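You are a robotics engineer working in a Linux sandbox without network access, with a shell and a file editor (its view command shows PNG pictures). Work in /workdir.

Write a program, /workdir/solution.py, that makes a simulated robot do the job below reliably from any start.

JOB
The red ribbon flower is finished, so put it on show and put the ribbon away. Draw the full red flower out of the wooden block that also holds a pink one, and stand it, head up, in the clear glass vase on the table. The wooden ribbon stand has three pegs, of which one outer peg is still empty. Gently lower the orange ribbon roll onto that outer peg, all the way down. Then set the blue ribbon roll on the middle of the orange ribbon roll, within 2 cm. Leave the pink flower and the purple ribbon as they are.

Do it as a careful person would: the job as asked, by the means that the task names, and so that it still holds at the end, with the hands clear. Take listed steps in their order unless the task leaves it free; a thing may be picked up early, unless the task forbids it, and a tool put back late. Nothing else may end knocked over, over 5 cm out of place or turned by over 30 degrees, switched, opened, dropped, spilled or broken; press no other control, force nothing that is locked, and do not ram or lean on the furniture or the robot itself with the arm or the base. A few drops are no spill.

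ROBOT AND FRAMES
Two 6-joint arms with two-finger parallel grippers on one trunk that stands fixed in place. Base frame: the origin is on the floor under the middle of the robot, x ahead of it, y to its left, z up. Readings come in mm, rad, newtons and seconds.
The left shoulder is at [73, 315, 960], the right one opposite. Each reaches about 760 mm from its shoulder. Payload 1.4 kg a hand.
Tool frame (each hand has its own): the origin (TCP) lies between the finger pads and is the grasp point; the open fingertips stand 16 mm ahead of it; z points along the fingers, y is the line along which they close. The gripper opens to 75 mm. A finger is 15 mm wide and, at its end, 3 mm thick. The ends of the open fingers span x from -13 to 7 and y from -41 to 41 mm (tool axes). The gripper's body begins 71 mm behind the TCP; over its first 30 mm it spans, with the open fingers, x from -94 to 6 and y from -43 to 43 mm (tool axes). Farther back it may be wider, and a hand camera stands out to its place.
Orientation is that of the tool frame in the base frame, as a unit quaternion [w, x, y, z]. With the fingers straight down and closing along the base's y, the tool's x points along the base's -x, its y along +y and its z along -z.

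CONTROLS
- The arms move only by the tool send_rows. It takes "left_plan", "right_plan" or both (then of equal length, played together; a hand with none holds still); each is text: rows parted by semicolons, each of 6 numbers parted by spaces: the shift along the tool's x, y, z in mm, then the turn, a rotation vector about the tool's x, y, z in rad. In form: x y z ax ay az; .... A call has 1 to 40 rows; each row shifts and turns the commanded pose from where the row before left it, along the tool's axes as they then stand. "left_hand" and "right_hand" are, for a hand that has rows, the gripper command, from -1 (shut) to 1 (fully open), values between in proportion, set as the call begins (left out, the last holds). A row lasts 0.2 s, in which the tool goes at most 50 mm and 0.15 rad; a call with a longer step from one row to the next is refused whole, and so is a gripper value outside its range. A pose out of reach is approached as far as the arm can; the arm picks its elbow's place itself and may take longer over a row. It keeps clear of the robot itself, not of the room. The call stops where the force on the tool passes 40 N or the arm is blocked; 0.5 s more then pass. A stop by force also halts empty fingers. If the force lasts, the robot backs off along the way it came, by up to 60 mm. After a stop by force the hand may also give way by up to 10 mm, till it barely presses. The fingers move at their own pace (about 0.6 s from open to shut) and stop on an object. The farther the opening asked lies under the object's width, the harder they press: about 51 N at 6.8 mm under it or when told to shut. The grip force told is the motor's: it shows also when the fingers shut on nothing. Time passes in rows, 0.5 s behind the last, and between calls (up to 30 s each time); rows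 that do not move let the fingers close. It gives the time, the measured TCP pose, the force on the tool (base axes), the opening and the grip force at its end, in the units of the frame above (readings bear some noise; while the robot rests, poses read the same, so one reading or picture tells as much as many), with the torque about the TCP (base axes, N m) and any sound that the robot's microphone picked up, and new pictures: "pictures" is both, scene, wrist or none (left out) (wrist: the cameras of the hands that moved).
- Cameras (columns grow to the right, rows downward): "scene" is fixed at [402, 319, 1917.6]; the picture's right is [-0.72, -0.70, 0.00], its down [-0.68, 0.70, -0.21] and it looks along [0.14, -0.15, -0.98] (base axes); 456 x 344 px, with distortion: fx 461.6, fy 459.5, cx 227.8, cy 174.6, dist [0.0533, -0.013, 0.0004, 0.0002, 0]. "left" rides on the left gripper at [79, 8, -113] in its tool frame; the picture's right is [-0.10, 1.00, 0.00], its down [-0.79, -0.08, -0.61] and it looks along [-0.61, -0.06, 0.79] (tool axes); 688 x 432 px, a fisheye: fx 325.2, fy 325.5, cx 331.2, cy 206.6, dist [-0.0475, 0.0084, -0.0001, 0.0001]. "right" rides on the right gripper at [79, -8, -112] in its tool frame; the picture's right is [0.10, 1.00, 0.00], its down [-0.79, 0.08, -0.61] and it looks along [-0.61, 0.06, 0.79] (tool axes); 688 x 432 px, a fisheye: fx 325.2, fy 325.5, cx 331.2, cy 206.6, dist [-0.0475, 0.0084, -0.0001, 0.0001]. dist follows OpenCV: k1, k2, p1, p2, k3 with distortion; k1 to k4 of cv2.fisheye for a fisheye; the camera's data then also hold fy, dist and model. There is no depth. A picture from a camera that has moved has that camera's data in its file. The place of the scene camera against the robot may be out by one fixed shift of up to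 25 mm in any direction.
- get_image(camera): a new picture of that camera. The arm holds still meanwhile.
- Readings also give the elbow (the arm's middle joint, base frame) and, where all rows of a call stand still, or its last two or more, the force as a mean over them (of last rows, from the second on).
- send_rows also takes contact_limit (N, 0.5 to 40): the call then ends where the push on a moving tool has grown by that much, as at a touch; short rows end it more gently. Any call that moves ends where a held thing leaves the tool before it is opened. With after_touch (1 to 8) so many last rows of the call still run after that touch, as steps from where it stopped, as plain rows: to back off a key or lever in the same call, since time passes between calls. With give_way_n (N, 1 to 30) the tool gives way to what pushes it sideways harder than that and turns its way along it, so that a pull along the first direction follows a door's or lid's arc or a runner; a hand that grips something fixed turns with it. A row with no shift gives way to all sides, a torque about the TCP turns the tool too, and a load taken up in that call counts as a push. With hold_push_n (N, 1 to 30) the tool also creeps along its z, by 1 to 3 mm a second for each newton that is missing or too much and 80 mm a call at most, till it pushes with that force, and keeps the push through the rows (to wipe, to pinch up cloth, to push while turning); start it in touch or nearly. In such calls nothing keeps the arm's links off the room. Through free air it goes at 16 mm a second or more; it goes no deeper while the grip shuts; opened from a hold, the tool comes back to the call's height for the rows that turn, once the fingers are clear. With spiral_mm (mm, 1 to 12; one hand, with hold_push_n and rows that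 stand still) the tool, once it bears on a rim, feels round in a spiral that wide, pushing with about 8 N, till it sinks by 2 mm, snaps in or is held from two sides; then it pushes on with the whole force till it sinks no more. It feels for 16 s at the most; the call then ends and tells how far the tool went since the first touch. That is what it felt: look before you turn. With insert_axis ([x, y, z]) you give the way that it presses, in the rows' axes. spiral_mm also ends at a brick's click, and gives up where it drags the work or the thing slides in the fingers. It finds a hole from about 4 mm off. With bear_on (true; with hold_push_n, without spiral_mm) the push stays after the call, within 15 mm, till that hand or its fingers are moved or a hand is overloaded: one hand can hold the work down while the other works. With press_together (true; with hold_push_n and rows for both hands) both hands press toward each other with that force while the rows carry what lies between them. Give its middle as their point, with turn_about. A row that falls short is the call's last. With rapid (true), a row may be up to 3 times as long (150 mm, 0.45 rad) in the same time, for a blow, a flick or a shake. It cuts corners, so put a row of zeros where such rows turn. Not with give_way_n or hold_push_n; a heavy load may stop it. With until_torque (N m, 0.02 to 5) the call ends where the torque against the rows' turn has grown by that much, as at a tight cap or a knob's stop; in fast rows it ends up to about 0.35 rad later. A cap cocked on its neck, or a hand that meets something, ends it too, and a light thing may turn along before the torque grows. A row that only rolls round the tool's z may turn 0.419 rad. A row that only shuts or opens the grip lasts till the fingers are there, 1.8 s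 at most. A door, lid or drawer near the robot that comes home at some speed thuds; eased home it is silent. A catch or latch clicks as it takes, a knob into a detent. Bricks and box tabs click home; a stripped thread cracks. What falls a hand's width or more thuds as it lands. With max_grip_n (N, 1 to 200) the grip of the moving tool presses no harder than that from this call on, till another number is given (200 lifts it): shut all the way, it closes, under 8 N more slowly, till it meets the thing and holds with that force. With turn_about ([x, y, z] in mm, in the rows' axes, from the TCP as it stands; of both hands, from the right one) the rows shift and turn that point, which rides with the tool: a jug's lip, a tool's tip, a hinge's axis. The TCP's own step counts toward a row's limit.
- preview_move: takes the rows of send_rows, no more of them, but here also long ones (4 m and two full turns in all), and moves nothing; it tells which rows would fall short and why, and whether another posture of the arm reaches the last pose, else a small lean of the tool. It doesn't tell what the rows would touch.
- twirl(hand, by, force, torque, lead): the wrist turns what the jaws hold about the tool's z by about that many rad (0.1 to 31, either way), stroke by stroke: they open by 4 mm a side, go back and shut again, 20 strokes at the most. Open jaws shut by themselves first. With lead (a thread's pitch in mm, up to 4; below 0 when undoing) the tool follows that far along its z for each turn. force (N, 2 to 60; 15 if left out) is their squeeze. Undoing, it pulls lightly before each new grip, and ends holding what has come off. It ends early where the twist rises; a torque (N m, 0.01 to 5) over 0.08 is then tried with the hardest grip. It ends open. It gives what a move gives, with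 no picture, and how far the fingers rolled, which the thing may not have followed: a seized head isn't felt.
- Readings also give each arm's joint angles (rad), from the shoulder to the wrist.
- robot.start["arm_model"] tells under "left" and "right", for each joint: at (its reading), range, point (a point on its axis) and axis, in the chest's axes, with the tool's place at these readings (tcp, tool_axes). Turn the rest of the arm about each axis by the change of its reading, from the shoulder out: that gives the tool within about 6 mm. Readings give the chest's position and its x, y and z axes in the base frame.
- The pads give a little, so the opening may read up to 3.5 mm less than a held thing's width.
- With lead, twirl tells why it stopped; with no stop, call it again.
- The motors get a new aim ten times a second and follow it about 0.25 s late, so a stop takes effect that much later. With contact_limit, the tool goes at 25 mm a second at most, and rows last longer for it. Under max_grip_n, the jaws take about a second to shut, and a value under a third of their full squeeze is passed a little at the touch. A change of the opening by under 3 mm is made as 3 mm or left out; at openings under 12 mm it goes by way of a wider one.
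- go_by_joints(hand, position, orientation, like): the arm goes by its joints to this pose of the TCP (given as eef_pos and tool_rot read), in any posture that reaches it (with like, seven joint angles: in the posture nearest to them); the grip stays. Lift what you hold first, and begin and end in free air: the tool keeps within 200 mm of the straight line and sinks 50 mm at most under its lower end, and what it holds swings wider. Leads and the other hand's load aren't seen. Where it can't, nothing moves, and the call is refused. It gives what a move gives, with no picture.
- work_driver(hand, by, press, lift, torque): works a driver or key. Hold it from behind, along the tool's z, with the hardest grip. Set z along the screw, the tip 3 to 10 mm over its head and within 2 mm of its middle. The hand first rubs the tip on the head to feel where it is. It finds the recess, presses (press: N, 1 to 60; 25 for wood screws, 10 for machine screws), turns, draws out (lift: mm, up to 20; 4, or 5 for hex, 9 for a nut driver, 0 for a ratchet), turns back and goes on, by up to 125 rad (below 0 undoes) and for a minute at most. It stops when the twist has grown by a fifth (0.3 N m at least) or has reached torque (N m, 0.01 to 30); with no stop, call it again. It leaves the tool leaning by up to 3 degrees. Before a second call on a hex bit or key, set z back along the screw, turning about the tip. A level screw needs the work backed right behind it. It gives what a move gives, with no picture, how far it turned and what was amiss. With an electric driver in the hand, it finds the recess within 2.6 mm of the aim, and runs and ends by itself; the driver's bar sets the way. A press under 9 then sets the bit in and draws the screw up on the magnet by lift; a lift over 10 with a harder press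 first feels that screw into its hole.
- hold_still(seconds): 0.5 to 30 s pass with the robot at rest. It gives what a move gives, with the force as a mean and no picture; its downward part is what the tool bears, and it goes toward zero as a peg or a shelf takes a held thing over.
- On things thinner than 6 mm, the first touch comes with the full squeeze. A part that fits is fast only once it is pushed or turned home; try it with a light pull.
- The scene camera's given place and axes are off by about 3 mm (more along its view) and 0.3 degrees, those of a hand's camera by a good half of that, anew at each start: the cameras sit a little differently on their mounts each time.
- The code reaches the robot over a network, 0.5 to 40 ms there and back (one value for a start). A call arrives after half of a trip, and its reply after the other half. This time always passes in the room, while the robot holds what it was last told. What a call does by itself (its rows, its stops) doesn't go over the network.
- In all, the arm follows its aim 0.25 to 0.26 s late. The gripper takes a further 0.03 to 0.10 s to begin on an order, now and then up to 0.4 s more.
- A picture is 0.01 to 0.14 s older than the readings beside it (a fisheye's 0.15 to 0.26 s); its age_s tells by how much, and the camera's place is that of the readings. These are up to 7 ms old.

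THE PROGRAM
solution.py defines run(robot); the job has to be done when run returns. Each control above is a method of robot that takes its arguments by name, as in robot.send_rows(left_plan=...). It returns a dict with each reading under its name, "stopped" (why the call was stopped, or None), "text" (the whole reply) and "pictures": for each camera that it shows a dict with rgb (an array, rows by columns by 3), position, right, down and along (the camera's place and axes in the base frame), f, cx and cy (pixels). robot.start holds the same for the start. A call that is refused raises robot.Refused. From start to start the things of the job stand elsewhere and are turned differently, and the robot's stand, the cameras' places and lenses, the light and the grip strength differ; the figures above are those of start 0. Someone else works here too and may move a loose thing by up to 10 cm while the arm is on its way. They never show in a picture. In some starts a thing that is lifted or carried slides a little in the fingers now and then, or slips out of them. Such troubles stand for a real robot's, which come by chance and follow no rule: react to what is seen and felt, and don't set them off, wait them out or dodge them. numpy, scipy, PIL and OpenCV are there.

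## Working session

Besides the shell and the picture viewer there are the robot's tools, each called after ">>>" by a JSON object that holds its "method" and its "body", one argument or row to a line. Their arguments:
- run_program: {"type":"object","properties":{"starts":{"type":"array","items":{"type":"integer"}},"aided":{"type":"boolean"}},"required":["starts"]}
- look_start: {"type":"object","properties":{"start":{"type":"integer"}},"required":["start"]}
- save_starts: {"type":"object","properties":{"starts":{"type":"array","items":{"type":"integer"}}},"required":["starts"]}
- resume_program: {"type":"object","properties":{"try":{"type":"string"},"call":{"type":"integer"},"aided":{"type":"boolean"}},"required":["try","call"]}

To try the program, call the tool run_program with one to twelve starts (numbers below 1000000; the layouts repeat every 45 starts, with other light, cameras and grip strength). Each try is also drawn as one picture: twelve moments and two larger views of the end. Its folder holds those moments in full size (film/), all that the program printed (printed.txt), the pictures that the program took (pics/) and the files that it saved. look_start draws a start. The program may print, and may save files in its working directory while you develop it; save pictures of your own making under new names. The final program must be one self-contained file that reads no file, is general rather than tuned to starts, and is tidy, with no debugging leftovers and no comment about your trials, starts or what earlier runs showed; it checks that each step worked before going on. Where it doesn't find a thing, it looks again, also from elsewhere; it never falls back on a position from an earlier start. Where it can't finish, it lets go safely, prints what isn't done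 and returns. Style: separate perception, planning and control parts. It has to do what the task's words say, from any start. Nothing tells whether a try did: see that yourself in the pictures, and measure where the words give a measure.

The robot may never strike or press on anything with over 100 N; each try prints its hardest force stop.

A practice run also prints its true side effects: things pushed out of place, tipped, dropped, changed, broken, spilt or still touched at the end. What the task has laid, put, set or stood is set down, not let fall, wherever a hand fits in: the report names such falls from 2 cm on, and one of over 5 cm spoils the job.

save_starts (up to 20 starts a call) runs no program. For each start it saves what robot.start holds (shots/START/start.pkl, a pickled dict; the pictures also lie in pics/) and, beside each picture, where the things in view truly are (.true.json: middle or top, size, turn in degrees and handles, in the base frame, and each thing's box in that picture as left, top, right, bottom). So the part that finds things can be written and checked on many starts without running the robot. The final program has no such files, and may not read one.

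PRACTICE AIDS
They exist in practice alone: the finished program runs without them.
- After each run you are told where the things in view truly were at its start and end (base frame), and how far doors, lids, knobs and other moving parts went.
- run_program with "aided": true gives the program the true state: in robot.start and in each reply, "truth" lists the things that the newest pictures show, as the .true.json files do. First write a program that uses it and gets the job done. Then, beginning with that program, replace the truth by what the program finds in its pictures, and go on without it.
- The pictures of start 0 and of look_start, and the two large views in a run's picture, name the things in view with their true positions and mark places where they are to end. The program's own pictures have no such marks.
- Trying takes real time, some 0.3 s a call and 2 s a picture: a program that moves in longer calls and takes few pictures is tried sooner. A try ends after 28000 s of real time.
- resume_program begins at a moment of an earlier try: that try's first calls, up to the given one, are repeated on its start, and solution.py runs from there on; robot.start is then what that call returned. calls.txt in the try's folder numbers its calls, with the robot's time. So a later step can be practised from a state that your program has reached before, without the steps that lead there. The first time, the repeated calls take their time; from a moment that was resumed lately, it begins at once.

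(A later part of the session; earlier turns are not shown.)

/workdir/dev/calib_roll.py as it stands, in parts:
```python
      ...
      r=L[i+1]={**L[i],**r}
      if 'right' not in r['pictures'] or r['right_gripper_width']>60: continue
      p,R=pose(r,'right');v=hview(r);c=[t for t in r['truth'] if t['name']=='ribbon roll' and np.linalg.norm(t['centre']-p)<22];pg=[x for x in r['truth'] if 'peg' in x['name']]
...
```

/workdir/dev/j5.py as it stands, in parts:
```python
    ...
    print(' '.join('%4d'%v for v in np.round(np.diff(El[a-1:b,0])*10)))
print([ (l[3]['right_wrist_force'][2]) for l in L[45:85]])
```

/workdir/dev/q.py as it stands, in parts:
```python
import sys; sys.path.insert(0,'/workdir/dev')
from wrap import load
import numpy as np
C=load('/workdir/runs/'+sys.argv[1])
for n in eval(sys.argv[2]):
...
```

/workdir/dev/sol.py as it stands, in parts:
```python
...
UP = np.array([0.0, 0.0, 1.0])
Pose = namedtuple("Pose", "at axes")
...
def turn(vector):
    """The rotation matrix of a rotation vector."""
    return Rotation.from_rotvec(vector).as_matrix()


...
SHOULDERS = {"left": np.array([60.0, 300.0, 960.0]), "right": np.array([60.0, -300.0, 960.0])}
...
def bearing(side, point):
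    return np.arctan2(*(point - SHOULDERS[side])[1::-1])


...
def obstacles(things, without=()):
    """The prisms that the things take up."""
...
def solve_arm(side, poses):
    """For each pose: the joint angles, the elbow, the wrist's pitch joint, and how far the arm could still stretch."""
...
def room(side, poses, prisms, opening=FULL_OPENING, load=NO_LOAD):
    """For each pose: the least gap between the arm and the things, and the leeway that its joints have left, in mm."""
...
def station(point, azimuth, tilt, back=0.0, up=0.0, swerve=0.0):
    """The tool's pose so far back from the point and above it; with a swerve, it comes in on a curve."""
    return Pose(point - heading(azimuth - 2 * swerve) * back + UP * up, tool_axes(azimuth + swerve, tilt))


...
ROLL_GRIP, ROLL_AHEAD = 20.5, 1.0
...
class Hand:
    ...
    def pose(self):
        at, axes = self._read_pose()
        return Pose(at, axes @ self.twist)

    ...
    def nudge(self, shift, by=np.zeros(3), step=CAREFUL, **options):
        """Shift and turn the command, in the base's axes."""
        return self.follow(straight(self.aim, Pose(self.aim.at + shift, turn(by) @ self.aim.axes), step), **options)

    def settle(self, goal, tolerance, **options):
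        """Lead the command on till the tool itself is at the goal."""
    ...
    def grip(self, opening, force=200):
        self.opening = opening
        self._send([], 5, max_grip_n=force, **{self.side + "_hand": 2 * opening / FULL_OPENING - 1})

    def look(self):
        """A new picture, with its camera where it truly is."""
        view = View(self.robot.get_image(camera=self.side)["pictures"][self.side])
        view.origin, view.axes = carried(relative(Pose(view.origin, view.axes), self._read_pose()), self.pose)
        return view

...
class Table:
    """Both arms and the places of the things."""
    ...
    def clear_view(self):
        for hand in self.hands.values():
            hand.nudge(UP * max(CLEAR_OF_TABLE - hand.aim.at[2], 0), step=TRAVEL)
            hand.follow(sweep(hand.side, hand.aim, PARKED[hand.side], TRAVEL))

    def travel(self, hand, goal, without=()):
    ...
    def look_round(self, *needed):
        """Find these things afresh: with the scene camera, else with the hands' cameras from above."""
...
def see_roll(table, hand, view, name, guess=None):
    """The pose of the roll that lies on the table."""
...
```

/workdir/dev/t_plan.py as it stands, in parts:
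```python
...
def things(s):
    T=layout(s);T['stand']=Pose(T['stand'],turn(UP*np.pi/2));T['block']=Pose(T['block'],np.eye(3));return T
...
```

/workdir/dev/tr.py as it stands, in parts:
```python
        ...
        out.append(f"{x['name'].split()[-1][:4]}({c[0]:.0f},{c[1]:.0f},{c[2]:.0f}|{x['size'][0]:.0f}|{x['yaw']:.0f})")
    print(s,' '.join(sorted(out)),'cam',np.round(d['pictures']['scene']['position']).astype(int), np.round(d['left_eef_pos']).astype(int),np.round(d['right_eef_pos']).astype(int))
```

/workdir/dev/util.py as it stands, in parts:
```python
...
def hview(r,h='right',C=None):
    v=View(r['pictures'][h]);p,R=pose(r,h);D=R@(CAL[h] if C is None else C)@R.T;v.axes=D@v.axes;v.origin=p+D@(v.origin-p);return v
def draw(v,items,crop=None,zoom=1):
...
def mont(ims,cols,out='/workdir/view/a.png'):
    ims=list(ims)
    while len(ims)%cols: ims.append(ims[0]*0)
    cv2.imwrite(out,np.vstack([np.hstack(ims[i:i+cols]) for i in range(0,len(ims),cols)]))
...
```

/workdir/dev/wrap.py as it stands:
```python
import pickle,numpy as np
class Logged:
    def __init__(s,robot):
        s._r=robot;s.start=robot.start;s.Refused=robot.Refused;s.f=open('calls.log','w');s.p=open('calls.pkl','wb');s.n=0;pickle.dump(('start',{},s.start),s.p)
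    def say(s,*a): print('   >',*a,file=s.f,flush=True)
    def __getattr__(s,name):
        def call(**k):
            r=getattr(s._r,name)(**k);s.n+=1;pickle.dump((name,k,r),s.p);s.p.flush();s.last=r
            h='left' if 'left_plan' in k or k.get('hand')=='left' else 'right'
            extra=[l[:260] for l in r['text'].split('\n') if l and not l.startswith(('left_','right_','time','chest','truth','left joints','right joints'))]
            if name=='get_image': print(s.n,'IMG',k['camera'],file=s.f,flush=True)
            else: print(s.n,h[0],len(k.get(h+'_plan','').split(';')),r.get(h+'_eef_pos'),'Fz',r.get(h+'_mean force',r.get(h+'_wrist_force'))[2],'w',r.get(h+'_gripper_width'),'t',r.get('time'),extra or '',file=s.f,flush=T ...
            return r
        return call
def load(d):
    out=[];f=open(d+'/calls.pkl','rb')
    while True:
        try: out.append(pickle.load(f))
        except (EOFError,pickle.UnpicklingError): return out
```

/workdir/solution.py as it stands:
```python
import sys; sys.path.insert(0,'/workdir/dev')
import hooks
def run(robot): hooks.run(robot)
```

```bash
cd /workdir && sed -n '/== locate_stand/,$p' runs/018_start1/calls.log | cut -c1-150 | grep -v -e IMG -e 'fit_near' -e fit_roll | head -100
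```

```text
   > == locate_stand orange
36 r 14 [504.2, -271.3, 920.5] Fz 0.2 w 75.0 t 72.8 
   > == pick_roll orange
38 r 5 [504.2, -271.2, 920.4] Fz 0.86 w 75.0 t 76.2 
39 r 8 [446.5, -385.5, 857.0] Fz -1.3 w 75.0 t 78.3 
41 r 3 [474.4, -401.7, 838.7] Fz 1.6 w 75.0 t 80.2 
43 r 5 [477.2, -403.7, 805.2] Fz 0.7 w 75.0 t 81.8 
44 r 2 [479.6, -404.0, 807.0] Fz 0.6 w 75.0 t 82.8 
45 r 2 [485.0, -405.2, 811.5] Fz 0.0 w 75.0 t 83.7 
46 r 2 [481.3, -404.0, 808.9] Fz 0.2 w 75.0 t 84.6 
48 r 4 [486.9, -404.7, 796.0] Fz 2.4 w 75.0 t 86.1 
49 r 2 [486.0, -405.1, 789.7] Fz 2.0 w 75.0 t 87.1 
51 r 3 [485.2, -402.6, 779.5] Fz 1.8 w 75.0 t 88.4 
52 r 2 [485.1, -402.9, 778.6] Fz 1.9 w 75.0 t 89.3 
53 r 5 [488.3, -472.5, 794.0] Fz 0.84 w 53.3 t 91.6 
54 r 8 [494.9, -492.0, 847.6] Fz -2.7 w 53.4 t 93.8 
   > == come_over_peg
56 r 16 [579.1, -206.9, 919.1] Fz 0.3 w 53.3 t 97.9 
   > M h 44.6 shift [ -3.6 -61.8] by [-13.6   4.7] lag [0. 0. 0.] held [ 7.2 -1.  18.9]
   > == enter (0, 0)
58 r 13 [577.7, -255.9, 926.0] Fz -1.5 w 53.3 t 102.9 
   > M h 52.5 shift [ -1.3 -12.2] by [-4.   1.9] lag [1.8 6.6 6.8] held [ 6.9 -1.  19.1]
60 r 4 [576.4, -266.7, 925.0] Fz -1.9 w 53.3 t 104.7 
   > M h 51.3 shift [ 0.9 -0.2] by [-0.9  0.4] lag [1.7 6.8 5.8] held [ 7.5 -0.9 19. ]
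62 r 3 [578.3, -266.8, 921.0] Fz -0.1 w 53.3 t 106.4 
   > M h 47.4 shift [-1.2 -0.1] by [-0.9  0.9] lag [3.  6.8 7.9] held [ 7.4 -1.1 18.7]
64 r 3 [575.3, -266.8, 910.8] Fz 1.3 w 53.3 t 108.1 
   > M h 36.9 shift [2.5 0. ] by [-1.1  0. ] lag [1.1 6.8 3.7] held [ 7.5 -1.  18.8]
66 r 3 [576.9, -267.4, 906.9] Fz 1.0 w 53.3 t 109.8 
   > M h 33.5 shift [0.4 0.1] by [-1.   0.5] lag [0.5 6.2 5.8] held [ 6.8 -0.8 18.8]
68 r 3 [576.4, -267.1, 899.6] Fz 0.4 w 53.3 t 111.5 
   > M h 25.8 shift [ 0.7 -0.2] by [-0.9  0.2] lag [-0.3  6.4  4.5] held [ 7.1 -0.9 19.2]
70 r 3 [577.8, -267.5, 896.6] Fz 1.7 w 53.3 t 113.1 
   > M h 23.1 shift [-0.6  0.2] by [-1.   0.6] lag [0.6 6.1 7.4] held [ 7.2 -1.  18.9]
72 r 3 [576.5, -267.4, 888.2] Fz -0.1 w 53.3 t 114.8 
   > M h 14.4 shift [0.4 0. ] by [-1.   0.3] lag [-0.4  6.1  5. ] held [ 7.3 -1.1 19.1]
74 r 3 [575.0, -267.2, 880.3] Fz 0.8 w 53.3 t 116.4 
   > M h 6.4 shift [ 1.8 -0. ] by [-1.   0.1] lag [-2.2  6.3  3.1] held [ 7.  -1.2 18.6]
76 r 2 [575.3, -267.4, 880.4] Fz -2.0 w 53.3 t 117.8 
   > M h 6.3 shift [ 1.8 -0.1] by [-1.1  0.1] lag [-3.5  6.1  3.2] held [ 6.9 -1.1 18.7]
78 r 2 [577.7, -267.4, 882.9] Fz -1.4 w 53.3 t 119.1 
   > M h 9.3 shift [-0.8  0.3] by [-1.1  0.6] lag [-2.7  6.1  5.7] held [ 7.2 -1.  18.9]
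80 r 2 [578.4, -267.4, 879.7] Fz 0.0 w 53.3 t 120.5 
   > M h 6.0 shift [-1.5  0.4] by [-1.1  0.9] lag [-1.5  6.   7.4] held [ 7.4 -1.2 18.6]
82 r 2 [577.8, -267.6, 878.5] Fz 0.8 w 53.3 t 122.0 
   > M h 4.6 shift [-1.1  0.3] by [-1.2  0.9] lag [-0.7  5.4  6.1] held [ 7.  -1.1 19.3]
84 r 2 [575.9, -267.2, 875.7] Fz 0.5 w 53.3 t 123.5 
   > M h 1.6 shift [0.8 0.3] by [-1.1  0.4] lag [-1.6  5.6  3.4] held [ 7.3 -1.  19. ]
86 r 2 [575.8, -267.2, 875.7] Fz 0.0 w 53.3 t 125.0 
   > M h 1.6 shift [0.7 0.3] by [-1.1  0.4] lag [-2.3  5.4  3.4] held [ 7.2 -1.1 19. ]
88 r 2 [575.9, -267.2, 875.7] Fz -0.2 w 53.3 t 126.4 
   > M h 1.6 shift [0.8 0.4] by [-1.2  0.5] lag [-2.7  5.2  3.4] held [ 7.3 -1.  19. ]
90 r 2 [576.0, -266.5, 875.6] Fz 0.0 w 53.3 t 127.9 
   > M h 1.4 shift [0.5 0.3] by [-1.3  0.6] lag [-3.1  5.6  3.4] held [ 7.3 -1.1 18.9]
92 r 2 [576.4, -266.3, 875.8] Fz -0.7 w 53.3 t 129.4 
   > M h 2.0 shift [0.2 0.3] by [-1.3  0.7] lag [-3.1  5.6  5.2] held [ 7.2 -1.1 19. ]
94 r 2 [578.3, -266.6, 876.2] Fz 0.8 w 53.3 t 130.9 
   > M h 2.5 shift [-1.7  0.5] by [-1.4  1.2] lag [-1.3  5.   7.1] held [ 7.3 -0.9 18.9]
96 r 2 [577.3, -266.8, 874.1] Fz 0.8 w 53.3 t 132.3 
   > M h 0.0 shift [-0.8  0.5] by [-1.4  1.1] lag [-0.8  4.4  5. ] held [ 7.1 -1.1 19.1]
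98 r 2 [576.6, -266.7, 872.9] Fz -0.1 w 53.3 t 133.7 
   > M h -1.5 shift [-0.1  0.4] by [-1.4  1. ] lag [-1.   4.1  3.9] held [ 7.3 -0.9 19.4]
100 r 2 [575.6, -266.5, 869.8] Fz -0.7 w 53.3 t 135.2 
   > M h -4.4 shift [0.7 0.4] by [-1.4  0.9] lag [-1.9  4.1  2.4] held [ 7.1 -1.1 19. ]
102 r 2 [576.1, -266.3, 869.4] Fz -0.2 w 53.3 t 136.7 
   > M h -4.7 shift [0.2 0.3] by [-1.4  0.9] lag [-1.9  4.   3.6] held [ 7.1 -0.7 19.1]
104 r 2 [576.6, -266.3, 869.4] Fz -0.2 w 53.3 t 138.2 
   > M h -4.9 shift [-0.4  0.3] by [-1.5  1.1] lag [-1.5  3.8  5.2] held [ 7.1 -0.7 19.2]
106 r 2 [575.4, -265.9, 868.4] Fz 1.7 w 53.3 t 139.6 
   > M h -5.7 shift [1.1 0.2] by [-1.6  0.8] lag [-2.4  4.   5.8] held [ 7.3 -0.9 18.8]
   > == slide_down (0, 0)
108 r 6 [575.1, -265.9, 859.5] Fz 1.2 w 53.3 t 141.9 
   > M h -14.3 shift [0.9 0.1] by [-1.6  1.1] lag [-3.5  3.8  9.9] held [ 7. -1. 19.]
110 r 6 [574.1, -265.7, 848.1] Fz 0.5 w 53.3 t 144.2 
   > M h -25.5 shift [ 0.4 -0.2] by [-1.7  1.5] lag [-5.1  3.9 11.3] held [ 6.7 -1.2 19. ]
112 r 6 [572.0, -265.9, 833.7] Fz 1.2 w 53.3 t 146.5 
   > M h -40.4 shift [ 1.  -0.3] by [-1.2  0.5] lag [-7.5  3.8  9.9] held [ 7.1 -0.8 19. ]
114 r 6 [594.4, -265.5, 838.1] Fz -1.4 w 53.3 t 148.3 ["stopped in row 4 (right hand): the force on the tool changed by as much as was asked; the comm
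   > M h -35.5 shift [-23.6  -0.9] by [-1.5  6. ] lag [0. 0. 0.] held [ 6.8 -0.9 19.1]
116 r 9 [616.1, -265.6, 846.9] Fz -2.2 w 53.3 t 149.7 ["stopped in row 2 (right hand): the force on the tool changed by as much as was asked; the comm
   > M h -26.6 shift [-46.9  -0.9] by [-1.7 11.3] lag [0. 0. 0.] held [ 7.1 -0.7 19.3]
118 r 13 [634.1, -266.4, 855.8] Fz -2.7 w 53.3 t 151.2 ["stopped in row 2 (right hand): the force on the tool changed by as much as was asked; the com
   > M h -17.1 shift [-66.7  -0. ] by [-1.5 16. ] lag [0. 0. 0.] held [ 7.1 -0.8 19.4]
120 r 18 [647.9, -265.5, 863.6] Fz -1.4 w 53.3 t 152.7 ["stopped in row 2 (right hand): the force on the tool changed by as much as was asked; the com
   > M h -8.9 shift [-81.3  -0.7] by [-1.6 19.5] lag [0. 0. 0.] held [ 7.5 -0.7 19.2]
   > == lift_off
122 r 7 [646.5, -265.6, 891.8] Fz -4.4 w 53.3 t 155.2 
   > M h 19.1 shift [-79.9  -0.9] by [-1.6 17.8] lag [ -1.2  -0.1 -12.9] held [ 7.  -1.  19.6]
   > == enter (1.3, 0)
124 r 16 [585.4, -270.9, 895.5] Fz -1.9 w 53.3 t 160.8 
   > M h 21.7 shift [-14.5   5.4] by [1. 6.] lag [ 8.3 -5.  -8.6] held [ 6.9 -0.9 19.2]
126 r 4 [575.2, -266.8, 907.0] Fz -2.8 w 53.3 t 162.4 
   > M h 33.2 shift [-3.3  1.3] by [0.9 2.7] lag [10.4 -6.7  2.9] held [ 6.8 -1.  19. ]
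128 r 3 [576.7, -263.1, 908.1] Fz -3.3 w 53.3 t 164.1 
   > M h 34.2 shift [-4.3 -2.8] by [-0.3  1.9] lag [0. 0. 0.] held [ 7.  -0.9 19. ]
130 r 2 [575.8, -263.5, 908.1] Fz -4.6 w 53.3 t 165.6 
   > M h 34.1 shift [-3.2 -2.3] by [-0.3  0.7] lag [ 2.1  1.3 -0. ] held [ 6.9 -1.2 19.1]
132 r 3 [576.5, -263.8, 901.7] Fz -2.1 w 53.3 t 167.3 
   > M h 27.5 shift [-3.8 -1.9] by [-0.2  0.9] lag [ 5.   2.2 -0.4] held [ 7.1 -1.1 19.2]
134 r 3 [572.0, -263.4, 889.6] Fz -2.5 w 53.3 t 169.0 
```

```bash
cd /workdir && ls runs; ls runs/012_* runs/014_* | head -40; cat > dev/q2.py <<'E'
import sys; sys.path.insert(0,'/workdir/dev')
from util import *
from wrap import load
ims=[]
for run,ns in eval(sys.argv[1]):
    C=load('/workdir/runs/'+run)
    for n in ns:
        name,k,r=C[n];im=r['pictures'][k['camera']]['rgb'][::-1,::-1,::-1]
        im=np.ascontiguousarray(im[20:280,190:520]) if k['camera']!='scene' and len(sys.argv)<4 else np.ascontiguousarray(cv2.resize(im,(660,414)))
        if len(sys.argv)<4: im=cv2.resize(im,None,fx=1.3,fy=1.3,interpolation=cv2.INTER_CUBIC)
        cv2.putText(im,f'{run} {n}',(3,12),0,0.45,(0,255,255),1);ims.append(im)
mont(ims,int(sys.argv[2]))
E
python3 dev/q2.py "[('018_start11',[66,70,72]),('018_start1',[50,55,57])]" 3
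```

```text
004_start2
005_start1
006_start1
006_start15
006_start46
007_start1
008_start2
009_start15
010_start30
011_start30
012_start30
013_start11
013_start16
014_start2
015_start1
015_start10
016_start1
016_start10
017_start1
017_start11
018_start1
018_start11
runs/012_start30:
calls.txt
film
film.png
log.pkl
pics
printed.txt
solution.py

runs/014_start2:
calls.txt
film
film.png
log.pkl
pics
printed.txt
solution.py
```

View /workdir/view/a.png

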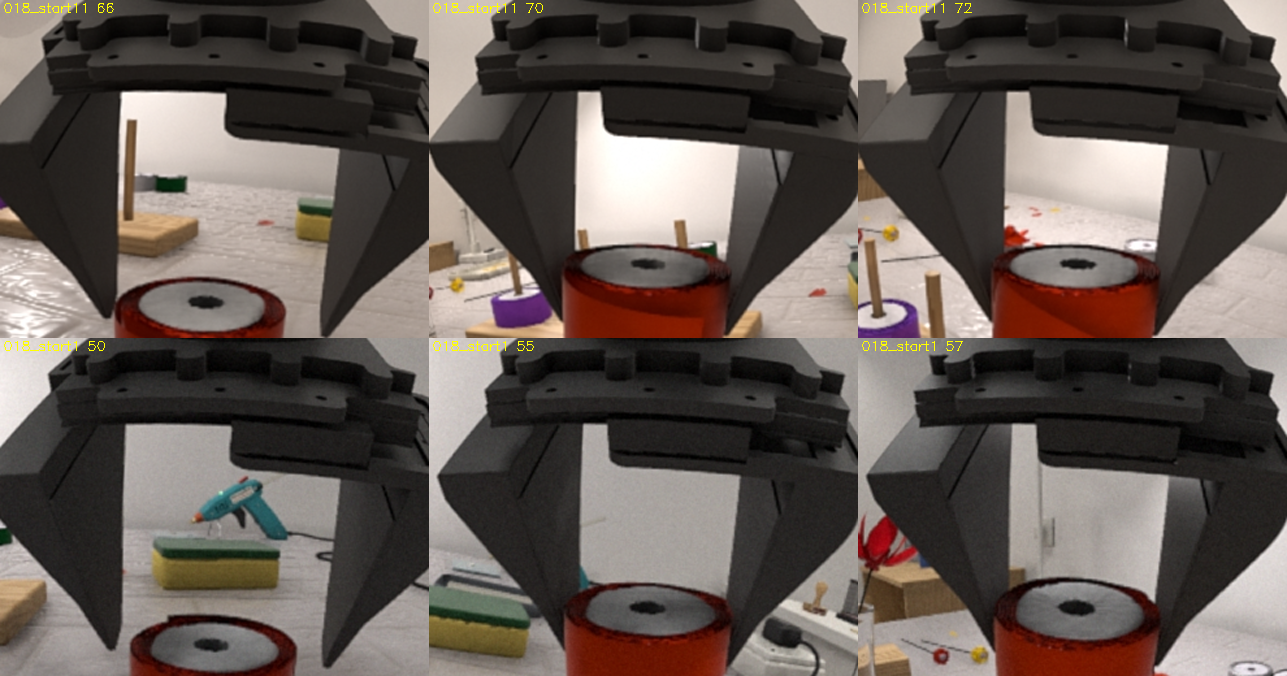

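```bash
cd /workdir && sed -n 1,60p dev/base.py | cut -c1-200; python3 - <<'E'
import pickle,glob
L=pickle.load(open('/workdir/runs/014_start2/log.pkl','rb'))
print(type(L),len(L)); print([ (type(x), len(x)) for x in L[:2]]); x=L[1]; print(x[0] if not isinstance(x,dict) else x.keys())
E
```

```text
import numpy as np, pickle, os, sys, time, cv2
from scipy.spatial.transform import Rotation as Ro
np.set_printoptions(precision=2,suppress=True,linewidth=160)
def pose(r,h):
    q=r[h+'_tool_rot']; return np.array(r[h+'_eef_pos']),Ro.from_quat([q[1],q[2],q[3],q[0]]).as_matrix()
def ori(az,t,roll=0):
    az,t=np.radians([az,t]); f=np.array([np.cos(az),np.sin(az),0]); u=np.array([0,0,1.])
    z=np.sin(t)*f-np.cos(t)*u; y=np.cross(u,f); return Ro.from_rotvec(f*np.radians(roll)).as_matrix()@np.column_stack([np.cross(y,z),y,z])
def rows(p0,R0,p1,R1,step=40,turn=0.12):
    w=Ro.from_matrix(R0.T@R1).as_rotvec(); n=int(max(1,np.ceil(np.linalg.norm(p1-p0)/step),np.ceil(np.linalg.norm(w)/turn)))
    out=[];R=R0
    for i in range(n):
        out.append(np.r_[R.T@(p1-p0)/n,w/n]); R=R@Ro.from_rotvec(w/n).as_matrix()
    return out
class Rig:
    def __init__(s,robot):
        s.robot=robot; s.r=robot.start; s.cmd={h:pose(s.r,h) for h in('left','right')}; s.log=[s.r]
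    def go(s,h,p,R=None,pics=None,step=40,still=2,**k):
        p=np.array(p,float)
        if R is None: R=s.cmd[h][1]
        rs=rows(*s.cmd[h],p,R,step)+[np.zeros(6)]*still
        kw={h+'_plan':';'.join(' '.join('%.4f'%v for v in x) for x in rs)}
        if pics: kw['pictures']=pics
        r=s.robot.send_rows(**kw,**k); s.cmd[h]=(p,R); r['cmd']=(h,p,R)
        pm,Rm=pose(r,h); print(h,p,'err',pm-p,np.degrees(Ro.from_matrix(Rm@R.T).as_rotvec()),r['stopped'],r[h+'_wrist_force'],r[h+'_gripper_width'],r['time'])
        extra=[l for l in r['text'].split('\n') if not l.startswith(('left','right','time','chest'))]
        if extra: print('   ',extra)
        s.log.append(r); s.r=r; return r
    def save(s): pickle.dump(s.log,open('log.pkl','wb'))
CAL={'right':Ro.from_rotvec(np.radians([1.2,-0.3,-2.9])).as_matrix(),'left':np.eye(3)}
def plan(rs): return ';'.join(' '.join('%.6f'%v for v in x) for x in rs)
class Rig2:
    def __init__(s,robot):
        s.robot=robot; s.r=robot.start; s.log=[s.r]; s.f=open('log.txt','w')
    def say(s,*a): print(*a,file=s.f,flush=True)
    def tp(s,h):
        p,R=pose(s.r,h); return p,R@CAL[h]
    def send(s,h,rs,pics=None,**k):
        kw={h+'_plan':plan(rs)}
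        if pics: kw['pictures']=pics
        r=s.robot.send_rows(**kw,**k); s.log.append(r); s.r=r
        extra=[l for l in r['text'].split('\n') if not l.startswith(('left','right','time','chest','truth'))]
        s.say(len(s.log)-1,h,pose(r,h)[0],r['stopped'],'F',r.get(h+'_mean force',r[h+'_wrist_force']),'w',r[h+'_gripper_width'],r[h+'_grasp_force'],'t',r['time'],extra or '')
        return r
    def go(s,h,p,R=None,pics=None,tol=None,step=40,**k):
        p=np.array(p,float)
        for i in range(1 if tol is None else 8):
            p0,R0=pose(s.r,h)
            if R is None: R=R0@CAL[h]
            if i and np.linalg.norm(p-p0)<tol: break
            s.send(h,rows(p0,R0,p,R@CAL[h].T,step)+[np.zeros(6)]*2,pics if tol is None else None,**k)
        if tol and pics: s.look(h)
        return s.r
    def shift(s,h,d,n=1,still=2,**k):
        R=pose(s.r,h)[1]; return s.send(h,[np.r_[R.T@np.array(d,float)/n,0,0,0]]*n+[np.zeros(6)]*still,**k)
    def look(s,h):
        r=s.robot.get_image(camera=h); s.log.append(r); s.pic=r; return r
    def thing(s,name,near,r=None):
        r=r or s.log[-1]; c=[t for t in r['truth'] if name in t['name']]
        return min(c,key=lambda t:np.linalg.norm(np.array(t.get('centre',t.get('top')))[:2]-near[:2]))Traceback (most recent call last):
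  File "<stdin>", line 2, in <module>
ModuleNotFoundError: No module named 'sol'
```

```bash
cd /workdir/dev && python3 - <<'E'
import pickle,glob,re,numpy as np
np.set_printoptions(precision=1,suppress=True,linewidth=200)
for d in sorted(glob.glob('/workdir/runs/0*/log.pkl')):
    try: L=pickle.load(open(d,'rb'))
    except Exception as e: print(d,e);continue
    L=[r for r in L if isinstance(r,dict) and 'right_eef_pos' in r]
    g=re.findall(r'max_grip_n=[^,)]*',open(d.replace('log.pkl','solution.py')).read())
    for i,(a,b) in enumerate(zip(L,L[1:])):
        if a['right_gripper_width']>65 and 45<b['right_gripper_width']<60:
            print(d.split('/')[3],g,'w',b['right_gripper_width'],'gf',b['right_grasp_force'],'jump',np.subtract(b['right_eef_pos'],a['right_eef_pos']),'Fy',np.array([r['right_wrist_force'][1] for r in L[i:i+12]]))
E
```

```text
007_start1 ['max_grip_n=25'] w 53.8 gf 23.2 jump [-0.9  0.3 -0.8] Fy [ 0.1  0.5 -0.4 -1.7  0.1 -0.2 -0.7 -1.  -0.7  0.2 -0.3  0. ]
007_start1 ['max_grip_n=25'] w 55.2 gf 23.5 jump [4.  1.6 2.6] Fy [-0.6 -0.6 -0.8 -0.6  0.1 -0.4  0.2 -0.6  0.7 -0.4  0.4  0.4]
009_start15 ['max_grip_n=40'] w 50.5 gf 32.2 jump [17.8  4.1  1.2] Fy [-1.4 -0.6 -2.1 -2.1 -1.4 -1.  -0.8 -2.8 -0.9 -4.5  1.4 -0.3]
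009_start15 ['max_grip_n=40'] w 53.9 gf 34.5 jump [12.4  6.9  1.4] Fy [-4.7 -2.9 -0.7 -1.6 -0.7 -0.9  0.4 -0.9  0.   0.1  0.6 -1. ]
```

```bash
cd /workdir && cat > dev/e2.py <<'E'
from sol import *
import sol,hooks
from wrap import Logged
D=np.degrees
def run(robot):
    r=Logged(robot);table=Table(r);table.clear_view();table.look_round('orange','blue','stand')
    out=open('exp.txt','w')
    for name in ('orange','blue'):
        hand=table.hands['right'];tilt=np.radians(32)
        for d in (0,25,50,75,-25,-50,-75):
          try:
            at=table.things[name];az=bearing('right',at)+np.radians(d)
            g,l=room('right',station(at+UP*20,np.array([az]),tilt),obstacles(table.things,[name]))
            if min(g,l)<8: continue
            table.travel(hand,station(at+UP*ROLL_GRIP,az,tilt,15,55));roll=None
            for back,up,tol in ((5,30,3),(1,10,2),(1,0,1.5)):
                roll=see_roll(table,hand,hand.look(),name,roll)
                hand.settle(station(roll.at+UP*ROLL_GRIP,az,tilt,back,up),tol,step=8)
            rel=(D(az)+90-D(np.arctan2(*roll.axes[1::-1,0])))%360
            txt='%s left finger at %3.0f (mod %3.0f) sup %.2f:'%(name,rel,rel%180,0);p0=hand.pose;cmd=hand.command
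            for F in (8,15,25,45):
                hand.grip(0,F);hand.grip(0,F);hand.command=cmd;j=(hand.pose.at-p0.at)@p0.axes[:,1]
                txt+=' | %d gf %.0f w %.1f dy %.0f Fy %.1f'%(F,hand.reply['right_grasp_force'],hand.width,j,np.array(hand.reply['right_mean force'])@p0.axes[:,1])
                if abs(j)>12: break
            hand.look()
            print(txt,file=out,flush=True)
            hand.grip(75);hand.command=cmd;hand.nudge(UP*60)
          except Trouble as e: print(name,d,e,file=out,flush=True)
E
cat > solution.py <<'E'
import sys; sys.path.insert(0,'/workdir/dev')
import e2
def run(robot): e2.run(robot)
E
```

```text
(no output)
```

>>> {"method": "run_program", "body": {
  "starts": [1,11],
  "aided": true
}}

```text
start 1: the program ran to its end; ended at 384 s after 272 calls; force stops 0; side effects: none; picture: runs/019_start1/film.png
truly, at the start (base frame, mm): finished flower middle [571.0, 180.0, 868.0], turned -90.0 degrees; glass vase middle [522.0, 49.0, 825.0], turned 7.0 degrees; ribbon roll middle [483.0, -401.0, 772.0], turned -131.0 degrees; third ribbon stand peg top [580.0, -265.0, 776.0], turned -90.0 degrees; ribbon roll middle [483.0, -111.0, 772.0], turned -130.0 degrees; glued petal middle [405.0, 206.0, 954.0], its own corners [[415.0, 203.0, 949.0], [408.0, 218.0, 962.0], [393.0, 211.0, 962.0], [400.0, 196.0, 949.0]], 84% lying open; finished flower middle [421.0, 180.0, 868.0], turned -90.0 degrees; glued petal middle [433.0, 203.0, 955.0], its own corners [[436.0, 192.0, 951.0], [445.0, 205.0, 965.0], [432.0, 215.0, 964.0], [423.0, 202.0, 950.0]], 78% lying open; glued petal middle [416.0, 200.0, 966.0], its own corners [[424.0, 197.0, 959.0], [423.0, 203.0, 979.0], [407.0, 203.0, 978.0],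 [408.0, 196.0, 958.0]], 42% lying open; glued petal middle [389.0, 183.0, 954.0], its own corners [[396.0, 191.0, 949.0], [381.0, 193.0, 963.0], [379.0, 176.0, 962.0], [395.0, 174.0, 949.0]], 84% lying open; glued petal middle [396.0, 180.0, 965.0], its own corners [[400.0, 188.0, 958.0], [393.0, 188.0, 977.0], [393.0, 172.0, 977.0], [400.0, 172.0, 958.0]], 44% lying open; glued petal middle [436.0, 180.0, 967.0], its own corners [[433.0, 172.0, 959.0], [439.0, 172.0, 979.0], [438.0, 188.0, 979.0], [433.0, 188.0, 959.0]], 37% lying open; glued petal middle [445.0, 176.0, 956.0], its own corners [[437.0, 169.0, 950.0], [452.0, 167.0, 965.0], [454.0, 183.0, 966.0], [440.0, 185.0, 950.0]], 80% lying open; glued petal middle [401.0, 156.0, 954.0], its own corners [[398.0, 166.0, 948.0], [389.0, 154.0, 963.0], [403.0, 144.0, 963.0], [412.0, 158.0, 950.0]], 82% lying open; glued petal middle [415.0, 161.0, 966.0], its own corners [[407.0, 164.0, 958.0], [406.0, 158.0, 978.0], [422.0, 157.0, 979.0], [424.0, 163.0, 959.0]], 38% lying open; glued petal middle [426.0, 154.0, 955.0], its own corners [[416.0, 157.0, 950.0], [421.0, 142.0, 964.0], [437.0, 148.0, 965.0], [432.0, 163.0, 951.0]], 81% lying open
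truly, at the end (base frame, mm): finished flower middle [571.0, 180.0, 868.0], turned -90.0 degrees; glass vase middle [522.0, 49.0, 825.0], turned 7.0 degrees; ribbon roll middle [477.0, -404.0, 772.0], turned -137.0 degrees; third ribbon stand peg top [580.0, -265.0, 776.0], turned -90.0 degrees; ribbon roll middle [494.0, -145.0, 772.0], turned -148.0 degrees; ribbon end middle [484.0, -171.0, 773.0], its own corners [[469.0, -160.0, 760.0], [502.0, -176.0, 760.0], [502.0, -176.0, 785.0], [469.0, -160.0, 785.0]], 18% lying open; ribbon end middle [560.0, -115.0, 789.0], its own corners [[551.0, -99.0, 776.0], [574.0, -128.0, 776.0], [574.0, -127.0, 801.0], [551.0, -99.0, 801.0]], 17% lying open; ribbon roll middle [580.0, -95.0, 788.0], turned -173.0 degrees; ribbon stand middle [580.0, -180.0, 807.0], turned -90.0 degrees; ribbon end middle [497.0, -431.0, 773.0], its own corners [[463.0, -428.0, 760.0], [525.0, -412.0, 760.0], [526.0, -412.0, 785.0], [463.0, -428.0, 785.0]], 16% lying open; ribbon offcut middle [726.0, -348.0, 761.0], its own corners [[710.0, -338.0, 762.0], [716.0, -358.0, 762.0], [740.0, -353.0, 761.0], [738.0, -345.0, 761.0]], 100% lying open; flower stand middle [500.0, 180.0, 785.0], turned -90.0 degrees; glued petal middle [405.0, 206.0, 954.0], its own corners [[415.0, 203.0, 949.0], [408.0, 218.0, 962.0], [393.0, 211.0, 962.0], [400.0, 196.0, 949.0]], 84% lying open; glued petal middle [426.0, 154.0, 955.0], its own corners [[416.0, 157.0, 950.0], [421.0, 142.0, 964.0], [437.0, 148.0, 965.0], [432.0, 163.0, 951.0]], 81% lying open; glued petal middle [549.0, 157.0, 953.0], its own corners [[547.0, 167.0, 948.0], [537.0, 154.0, 960.0], [550.0, 144.0, 961.0], [560.0, 157.0, 948.0]], 85% lying open; glued petal middle [577.0, 154.0, 956.0],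 its own corners [[567.0, 157.0, 950.0], [572.0, 143.0, 965.0], [588.0, 149.0, 965.0], [582.0, 164.0, 951.0]], 78% lying open

start 11: the program ran to its end; ended at 340 s after 237 calls; force stops 1, the hardest at 40 N; side effects: roll orange on the floor; roll orange end on the floor; roll orange was dropped, not set down; picture: runs/019_start11/film.png
truly, at the start (base frame, mm): finished flower middle [521.0, 330.0, 868.0], turned -90.0 degrees; glass vase middle [465.0, 178.0, 825.0], turned 41.0 degrees; ribbon roll middle [369.0, -235.0, 772.0], turned 64.0 degrees; third ribbon stand peg top [530.0, -115.0, 776.0], turned -90.0 degrees; ribbon roll middle [358.0, -15.0, 772.0], turned -40.0 degrees; ribbon end middle [346.0, -225.0, 773.0], its own corners [[374.0, -207.0, 760.0], [342.0, -257.0, 760.0], [341.0, -257.0, 785.0], [374.0, -207.0, 785.0]], 15% lying open; glued petal middle [355.0, 356.0, 954.0], its own corners [[365.0, 353.0, 949.0], [358.0, 368.0, 962.0], [343.0, 361.0, 962.0], [350.0, 346.0, 949.0]], 84% lying open; glued petal middle [383.0, 353.0, 955.0], its own corners [[386.0, 342.0, 951.0], [395.0, 355.0, 965.0], [382.0, 365.0, 964.0], [373.0, 352.0, 950.0]], 78% lying open; glued petal middle [366.0, 350.0, 966.0], its own corners [[374.0, 347.0, 959.0], [373.0, 353.0, 979.0], [357.0, 353.0, 978.0], [358.0, 346.0, 958.0]], 42% lying open; glued petal middle [339.0, 333.0, 954.0], its own corners [[346.0, 341.0, 949.0], [331.0, 343.0, 963.0], [329.0, 326.0, 962.0], [345.0, 324.0, 949.0]], 84% lying open; finished flower middle [371.0, 330.0, 868.0], turned -90.0 degrees; glued petal middle [346.0, 330.0, 965.0], its own corners [[350.0, 338.0, 958.0], [343.0, 338.0, 977.0], [343.0, 322.0, 977.0], [350.0, 322.0,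 958.0]], 44% lying open; glued petal middle [386.0, 330.0, 967.0], its own corners [[383.0, 322.0, 959.0], [389.0, 322.0, 979.0], [388.0, 338.0, 979.0], [383.0, 338.0, 959.0]], 37% lying open; glued petal middle [395.0, 326.0, 956.0], its own corners [[387.0, 319.0, 950.0], [402.0, 317.0, 965.0], [404.0, 333.0, 966.0], [390.0, 335.0, 950.0]], 80% lying open; glued petal middle [351.0, 306.0, 954.0], its own corners [[348.0, 316.0, 948.0], [339.0, 304.0, 963.0], [353.0, 294.0, 963.0], [362.0, 308.0, 950.0]], 82% lying open; glued petal middle [365.0, 311.0, 966.0], its own corners [[357.0, 314.0, 958.0], [356.0, 308.0, 978.0], [372.0, 307.0, 979.0], [374.0, 313.0, 959.0]], 38% lying open
truly, at the end (base frame, mm): finished flower middle [521.0, 330.0, 868.0], turned -90.0 degrees; glass vase middle [465.0, 178.0, 825.0], turned 41.0 degrees; ribbon roll middle [285.0, -358.0, 12.0], turned 177.0 degrees; third ribbon stand peg top [530.0, -115.0, 776.0], turned -90.0 degrees; ribbon roll middle [388.0, 2.0, 772.0], turned -49.0 degrees; ribbon end middle [412.0, -12.0, 773.0], its own corners [[408.0, -20.0, 760.0], [416.0, -3.0, 761.0], [415.0, 2.0, 785.0], [407.0, -20.0, 785.0]], 14% lying open; ribbon end middle [510.0, 35.0, 789.0], its own corners [[501.0, 51.0, 776.0], [524.0, 22.0, 776.0], [524.0, 23.0, 801.0], [501.0, 51.0, 801.0]], 17% lying open; ribbon stand middle [530.0, -30.0, 807.0], turned -90.0 degrees; ribbon roll middle [530.0, 55.0, 788.0], turned -173.0 degrees; glued petal middle [355.0, 356.0, 954.0], its own corners [[365.0, 353.0, 949.0], [358.0, 368.0, 962.0], [343.0, 361.0, 962.0], [350.0, 346.0, 949.0]], 84% lying open; glued petal middle [339.0, 333.0, 954.0], its own corners [[346.0, 341.0, 949.0], [331.0, 343.0, 963.0], [329.0, 326.0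, 962.0], [345.0, 324.0, 949.0]], 84% lying open; glued petal middle [366.0, 350.0, 966.0], its own corners [[374.0, 347.0, 959.0], [373.0, 353.0, 979.0], [357.0, 353.0, 978.0], [358.0, 346.0, 958.0]], 42% lying open; glued petal middle [346.0, 330.0, 965.0], its own corners [[350.0, 338.0, 958.0], [343.0, 338.0, 977.0], [343.0, 322.0, 977.0], [350.0, 322.0, 958.0]], 44% lying open; glued petal middle [383.0, 353.0, 955.0], its own corners [[386.0, 342.0, 951.0], [395.0, 355.0, 965.0], [382.0, 365.0, 964.0], [373.0, 352.0, 950.0]], 78% lying open; glued petal middle [351.0, 306.0, 954.0], its own corners [[348.0, 316.0, 948.0], [339.0, 304.0, 963.0], [353.0, 294.0, 963.0], [362.0, 308.0, 950.0]], 82% lying open; glued petal middle [386.0, 330.0, 967.0], its own corners [[383.0, 322.0, 959.0], [389.0, 322.0, 979.0], [388.0, 338.0, 979.0], [383.0, 338.0, 959.0]], 37% lying open
```

```bash
cd /workdir && cat runs/019_*/exp.txt
```

```text
orange left finger at 198 (mod  18) sup 0.00: | 8 gf 9 w 54.2 dy -0 Fy 0.4 | 15 gf 17 w 54.0 dy -0 Fy 0.2 | 25 gf 21 w 53.6 dy -0 Fy -0.0 | 45 gf 46 w 53.0 dy -40 Fy -7.4
orange left finger at 217 (mod  37) sup 0.00: | 8 gf 9 w 54.6 dy 2 Fy -0.6 | 15 gf 17 w 54.3 dy 2 Fy -0.5 | 25 gf 23 w 54.2 dy 2 Fy -0.3 | 45 gf 45 w 53.7 dy -30 Fy -2.8
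orange left finger at 256 (mod  76) sup 0.00: | 8 gf 8 w 54.3 dy 1 Fy 0.1 | 15 gf 16 w 54.1 dy 1 Fy 0.2 | 25 gf 24 w 54.0 dy -2 Fy 0.2 | 45 gf 46 w 53.7 dy -50 Fy -6.3
orange left finger at 246 (mod  66) sup 0.00: | 8 gf 9 w 54.1 dy 1 Fy 0.9 | 15 gf 15 w 53.7 dy 0 Fy -2.0 | 25 gf 22 w 53.4 dy -0 Fy -2.0 | 45 gf 46 w 53.0 dy -34 Fy -5.9
orange left finger at 145 (mod 145) sup 0.00: | 8 gf 5 w 54.9 dy -1 Fy -0.7 | 15 gf 16 w 54.5 dy -2 Fy 0.8 | 25 gf 22 w 54.2 dy 2 Fy 0.6 | 45 gf 46 w 54.0 dy 66 Fy 12.5
orange left finger at 144 (mod 144) sup 0.00: | 8 gf 6 w 54.0 dy -1 Fy -0.3 | 15 gf 16 w 53.6 dy -1 Fy -0.7 | 25 gf 23 w 53.4 dy -1 Fy -0.4 | 45 gf 46 w 53.0 dy -1 Fy -0.2
orange left finger at 122 (mod 122) sup 0.00: | 8 gf 7 w 54.3 dy -0 Fy 1.0 | 15 gf 16 w 54.2 dy -1 Fy -3.4 | 25 gf 23 w 54.0 dy -1 Fy 1.2 | 45 gf 46 w 53.8 dy -1 Fy 1.3
blue left finger at 234 (mod  54) sup 0.00: | 8 gf 6 w 56.7 dy -0 Fy 0.3 | 15 gf 15 w 56.3 dy -0 Fy 0.4 | 25 gf 23 w 56.2 dy -0 Fy 0.3 | 45 gf 46 w 55.8 dy -29 Fy -5.5
blue left finger at 134 (mod 134) sup 0.00: | 8 gf 8 w 56.0 dy 1 Fy 1.5 | 15 gf 16 w 55.6 dy 0 Fy -0.8 | 25 gf 23 w 55.5 dy 0 Fy 1.2 | 45 gf 46 w 55.2 dy 0 Fy 1.0
blue left finger at 113 (mod 113) sup 0.00: | 8 gf 10 w 55.6 dy 0 Fy -0.5 | 15 gf 11 w 55.6 dy 0 Fy -0.6 | 25 gf 22 w 55.5 dy 0 Fy -0.5 | 45 gf 46 w 55.2 dy 0 Fy -0.6
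blue left finger at 128 (mod 128) sup 0.00: | 8 gf 9 w 56.8 dy 1 Fy 0.5 | 15 gf 16 w 56.6 dy 1 Fy 1.1 | 25 gf 23 w 56.3 dy 1 Fy 0.7 | 45 gf 45 w 55.8 dy -30 Fy -4.3
blue left finger at 182 (mod   2) sup 0.00: | 8 gf 10 w 56.7 dy -1 Fy -1.1 | 15 gf 16 w 56.3 dy -1 Fy -1.1 | 25 gf 22 w 56.2 dy -1 Fy -0.8 | 45 gf 46 w 55.6 dy -3 Fy -0.3
orange left finger at  22 (mod  22) sup 0.00: | 8 gf 8 w 54.6 dy 0 Fy 0.2 | 15 gf 16 w 54.4 dy 0 Fy -0.0 | 25 gf 23 w 54.2 dy 0 Fy 0.2 | 45 gf 45 w 53.9 dy 63 Fy 16.8
orange left finger at  56 (mod  56) sup 0.00: | 8 gf 10 w 54.5 dy -1 Fy 1.0 | 15 gf 10 w 54.5 dy -1 Fy 0.9 | 25 gf 22 w 54.1 dy -0 Fy 0.1 | 45 gf 44 w 53.8 dy 48 Fy 11.6
orange left finger at  60 (mod  60) sup 0.00: | 8 gf 11 w 54.5 dy 1 Fy -0.9 | 15 gf 11 w 54.5 dy 1 Fy -0.8 | 25 gf 22 w 54.2 dy 1 Fy -0.5 | 45 gf 45 w 53.8 dy 19 Fy 3.9
orange left finger at  81 (mod  81) sup 0.00: | 8 gf 10 w 54.4 dy 2 Fy -2.0 | 15 gf 10 w 54.4 dy 2 Fy -2.0 | 25 gf 22 w 54.1 dy 2 Fy -1.0 | 45 gf 28 w 0.0 dy 22 Fy 1.5
orange -25 the orange roll is not where it was
orange -50 the orange roll is not where it was
orange -75 the orange roll is not where it was
blue left finger at 166 (mod 166) sup 0.00: | 8 gf 11 w 56.0 dy -0 Fy -0.4 | 15 gf 11 w 56.0 dy -0 Fy -0.5 | 25 gf 22 w 55.7 dy -0 Fy -0.3 | 45 gf 46 w 55.4 dy -0 Fy -0.4
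blue left finger at 194 (mod  14) sup 0.00: | 8 gf 8 w 56.8 dy 0 Fy -0.6 | 15 gf 17 w 56.5 dy 1 Fy 0.1 | 25 gf 23 w 56.3 dy 0 Fy 0.2 | 45 gf 46 w 56.0 dy -46 Fy -8.9
blue left finger at 144 (mod 144) sup 0.00: | 8 gf 8 w 56.8 dy 0 Fy 2.6 | 15 gf 16 w 56.6 dy 1 Fy -1.0 | 25 gf 23 w 56.4 dy 1 Fy -1.0 | 45 gf 44 w 55.8 dy -74 Fy -10.9
blue left finger at 121 (mod 121) sup 0.00: | 8 gf 7 w 55.9 dy 0 Fy -0.0 | 15 gf 16 w 55.6 dy 0 Fy 3.0 | 25 gf 23 w 55.4 dy 0 Fy 0.3 | 45 gf 46 w 55.3 dy 0 Fy 0.4
blue left finger at 136 (mod 136) sup 0.00: | 8 gf 10 w 55.7 dy -1 Fy -0.3 | 15 gf 10 w 55.7 dy -1 Fy -0.4 | 25 gf 21 w 55.4 dy 0 Fy -0.7 | 45 gf 45 w 55.2 dy -1 Fy 0.1
blue left finger at 168 (mod 168) sup 0.00: | 8 gf 12 w 56.0 dy 1 Fy -1.6 | 15 gf 12 w 56.0 dy 1 Fy -1.5 | 25 gf 22 w 55.7 dy 1 Fy -1.7 | 45 gf 46 w 55.4 dy 1 Fy 0.2
blue left finger at 132 (mod 132) sup 0.00: | 8 gf 8 w 55.9 dy 1 Fy -2.9 | 15 gf 16 w 55.6 dy 1 Fy -3.1 | 25 gf 23 w 55.4 dy 1 Fy -3.1 | 45 gf 46 w 55.2 dy 1 Fy -3.1
```

```bash
cd /workdir && cat > dev/fr.py <<'E'
import sys; sys.path.insert(0,'/workdir/dev')
from util import *
from wrap import load
def rp(r,h):
    w,x,y,z=r[h+'_tool_rot'];return Pose(np.array(r[h+'_eef_pos'],float),Rotation.from_quat([x,y,z,w]).as_matrix())
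def ik(h,p): return solve_arm(h,Pose(p.at[None],p.axes[None]))[0][0]
def track(run):
    C=load('/workdir/runs/'+run);cmd={h:rp(C[0][2],h) for h in SHOULDERS};last={h:C[0][2] for h in SHOULDERS};out=[];bad={h:False for h in SHOULDERS}
    for n,(name,k,r) in enumerate(C):
        if name!='send_rows': continue
        h='left' if 'left_plan' in k else 'right';c0=c=cmd[h]
        for row in k[h+'_plan'].split(';'):
            v=np.array(row.split(),float);c=Pose(c.at+c.axes@v[:3],c.axes@turn(v[3:]))
        cmd[h]=c
        if r['stopped'] or 'out of reach' in r['text']: bad[h]=True
        if not bad[h]: out.append((n,h,ik(h,c0),ik(h,c),ik(h,rp(last[h],h)),ik(h,rp(r,h)),r[h+'_gripper_width'],np.delete(r[h+'_joint angles'],2)))
        last[h]=r
    return out
if __name__=='__main__':
    np.set_printoptions(precision=0,suppress=True,linewidth=200,formatter={'float':lambda x:'%5.0f'%x})
    for n,h,c0,c1,q0,q1,w,J in track(sys.argv[1])[int(sys.argv[2]):int(sys.argv[3])]:
        print('%3d'%n,h[0],'dcmd',(c1-c0)*1e3,'dq',(q1-q0)*1e3,'lag',(c1-q1)*1e3,w)
E
python3 dev/fr.py 017_start11 4 45
```

```text
  6 l dcmd [ -136   491    -9  -280  -945  1794] dq [ -127   482   -11  -269  -942  1777] lag [   -6     8    -1    -2    -7     6] 75.0
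  8 l dcmd [    0     0     0     0     0     0] dq [   -1     3    -5     3    -0     3] lag [   -5     5     4    -5    -7     4] 50.0
```

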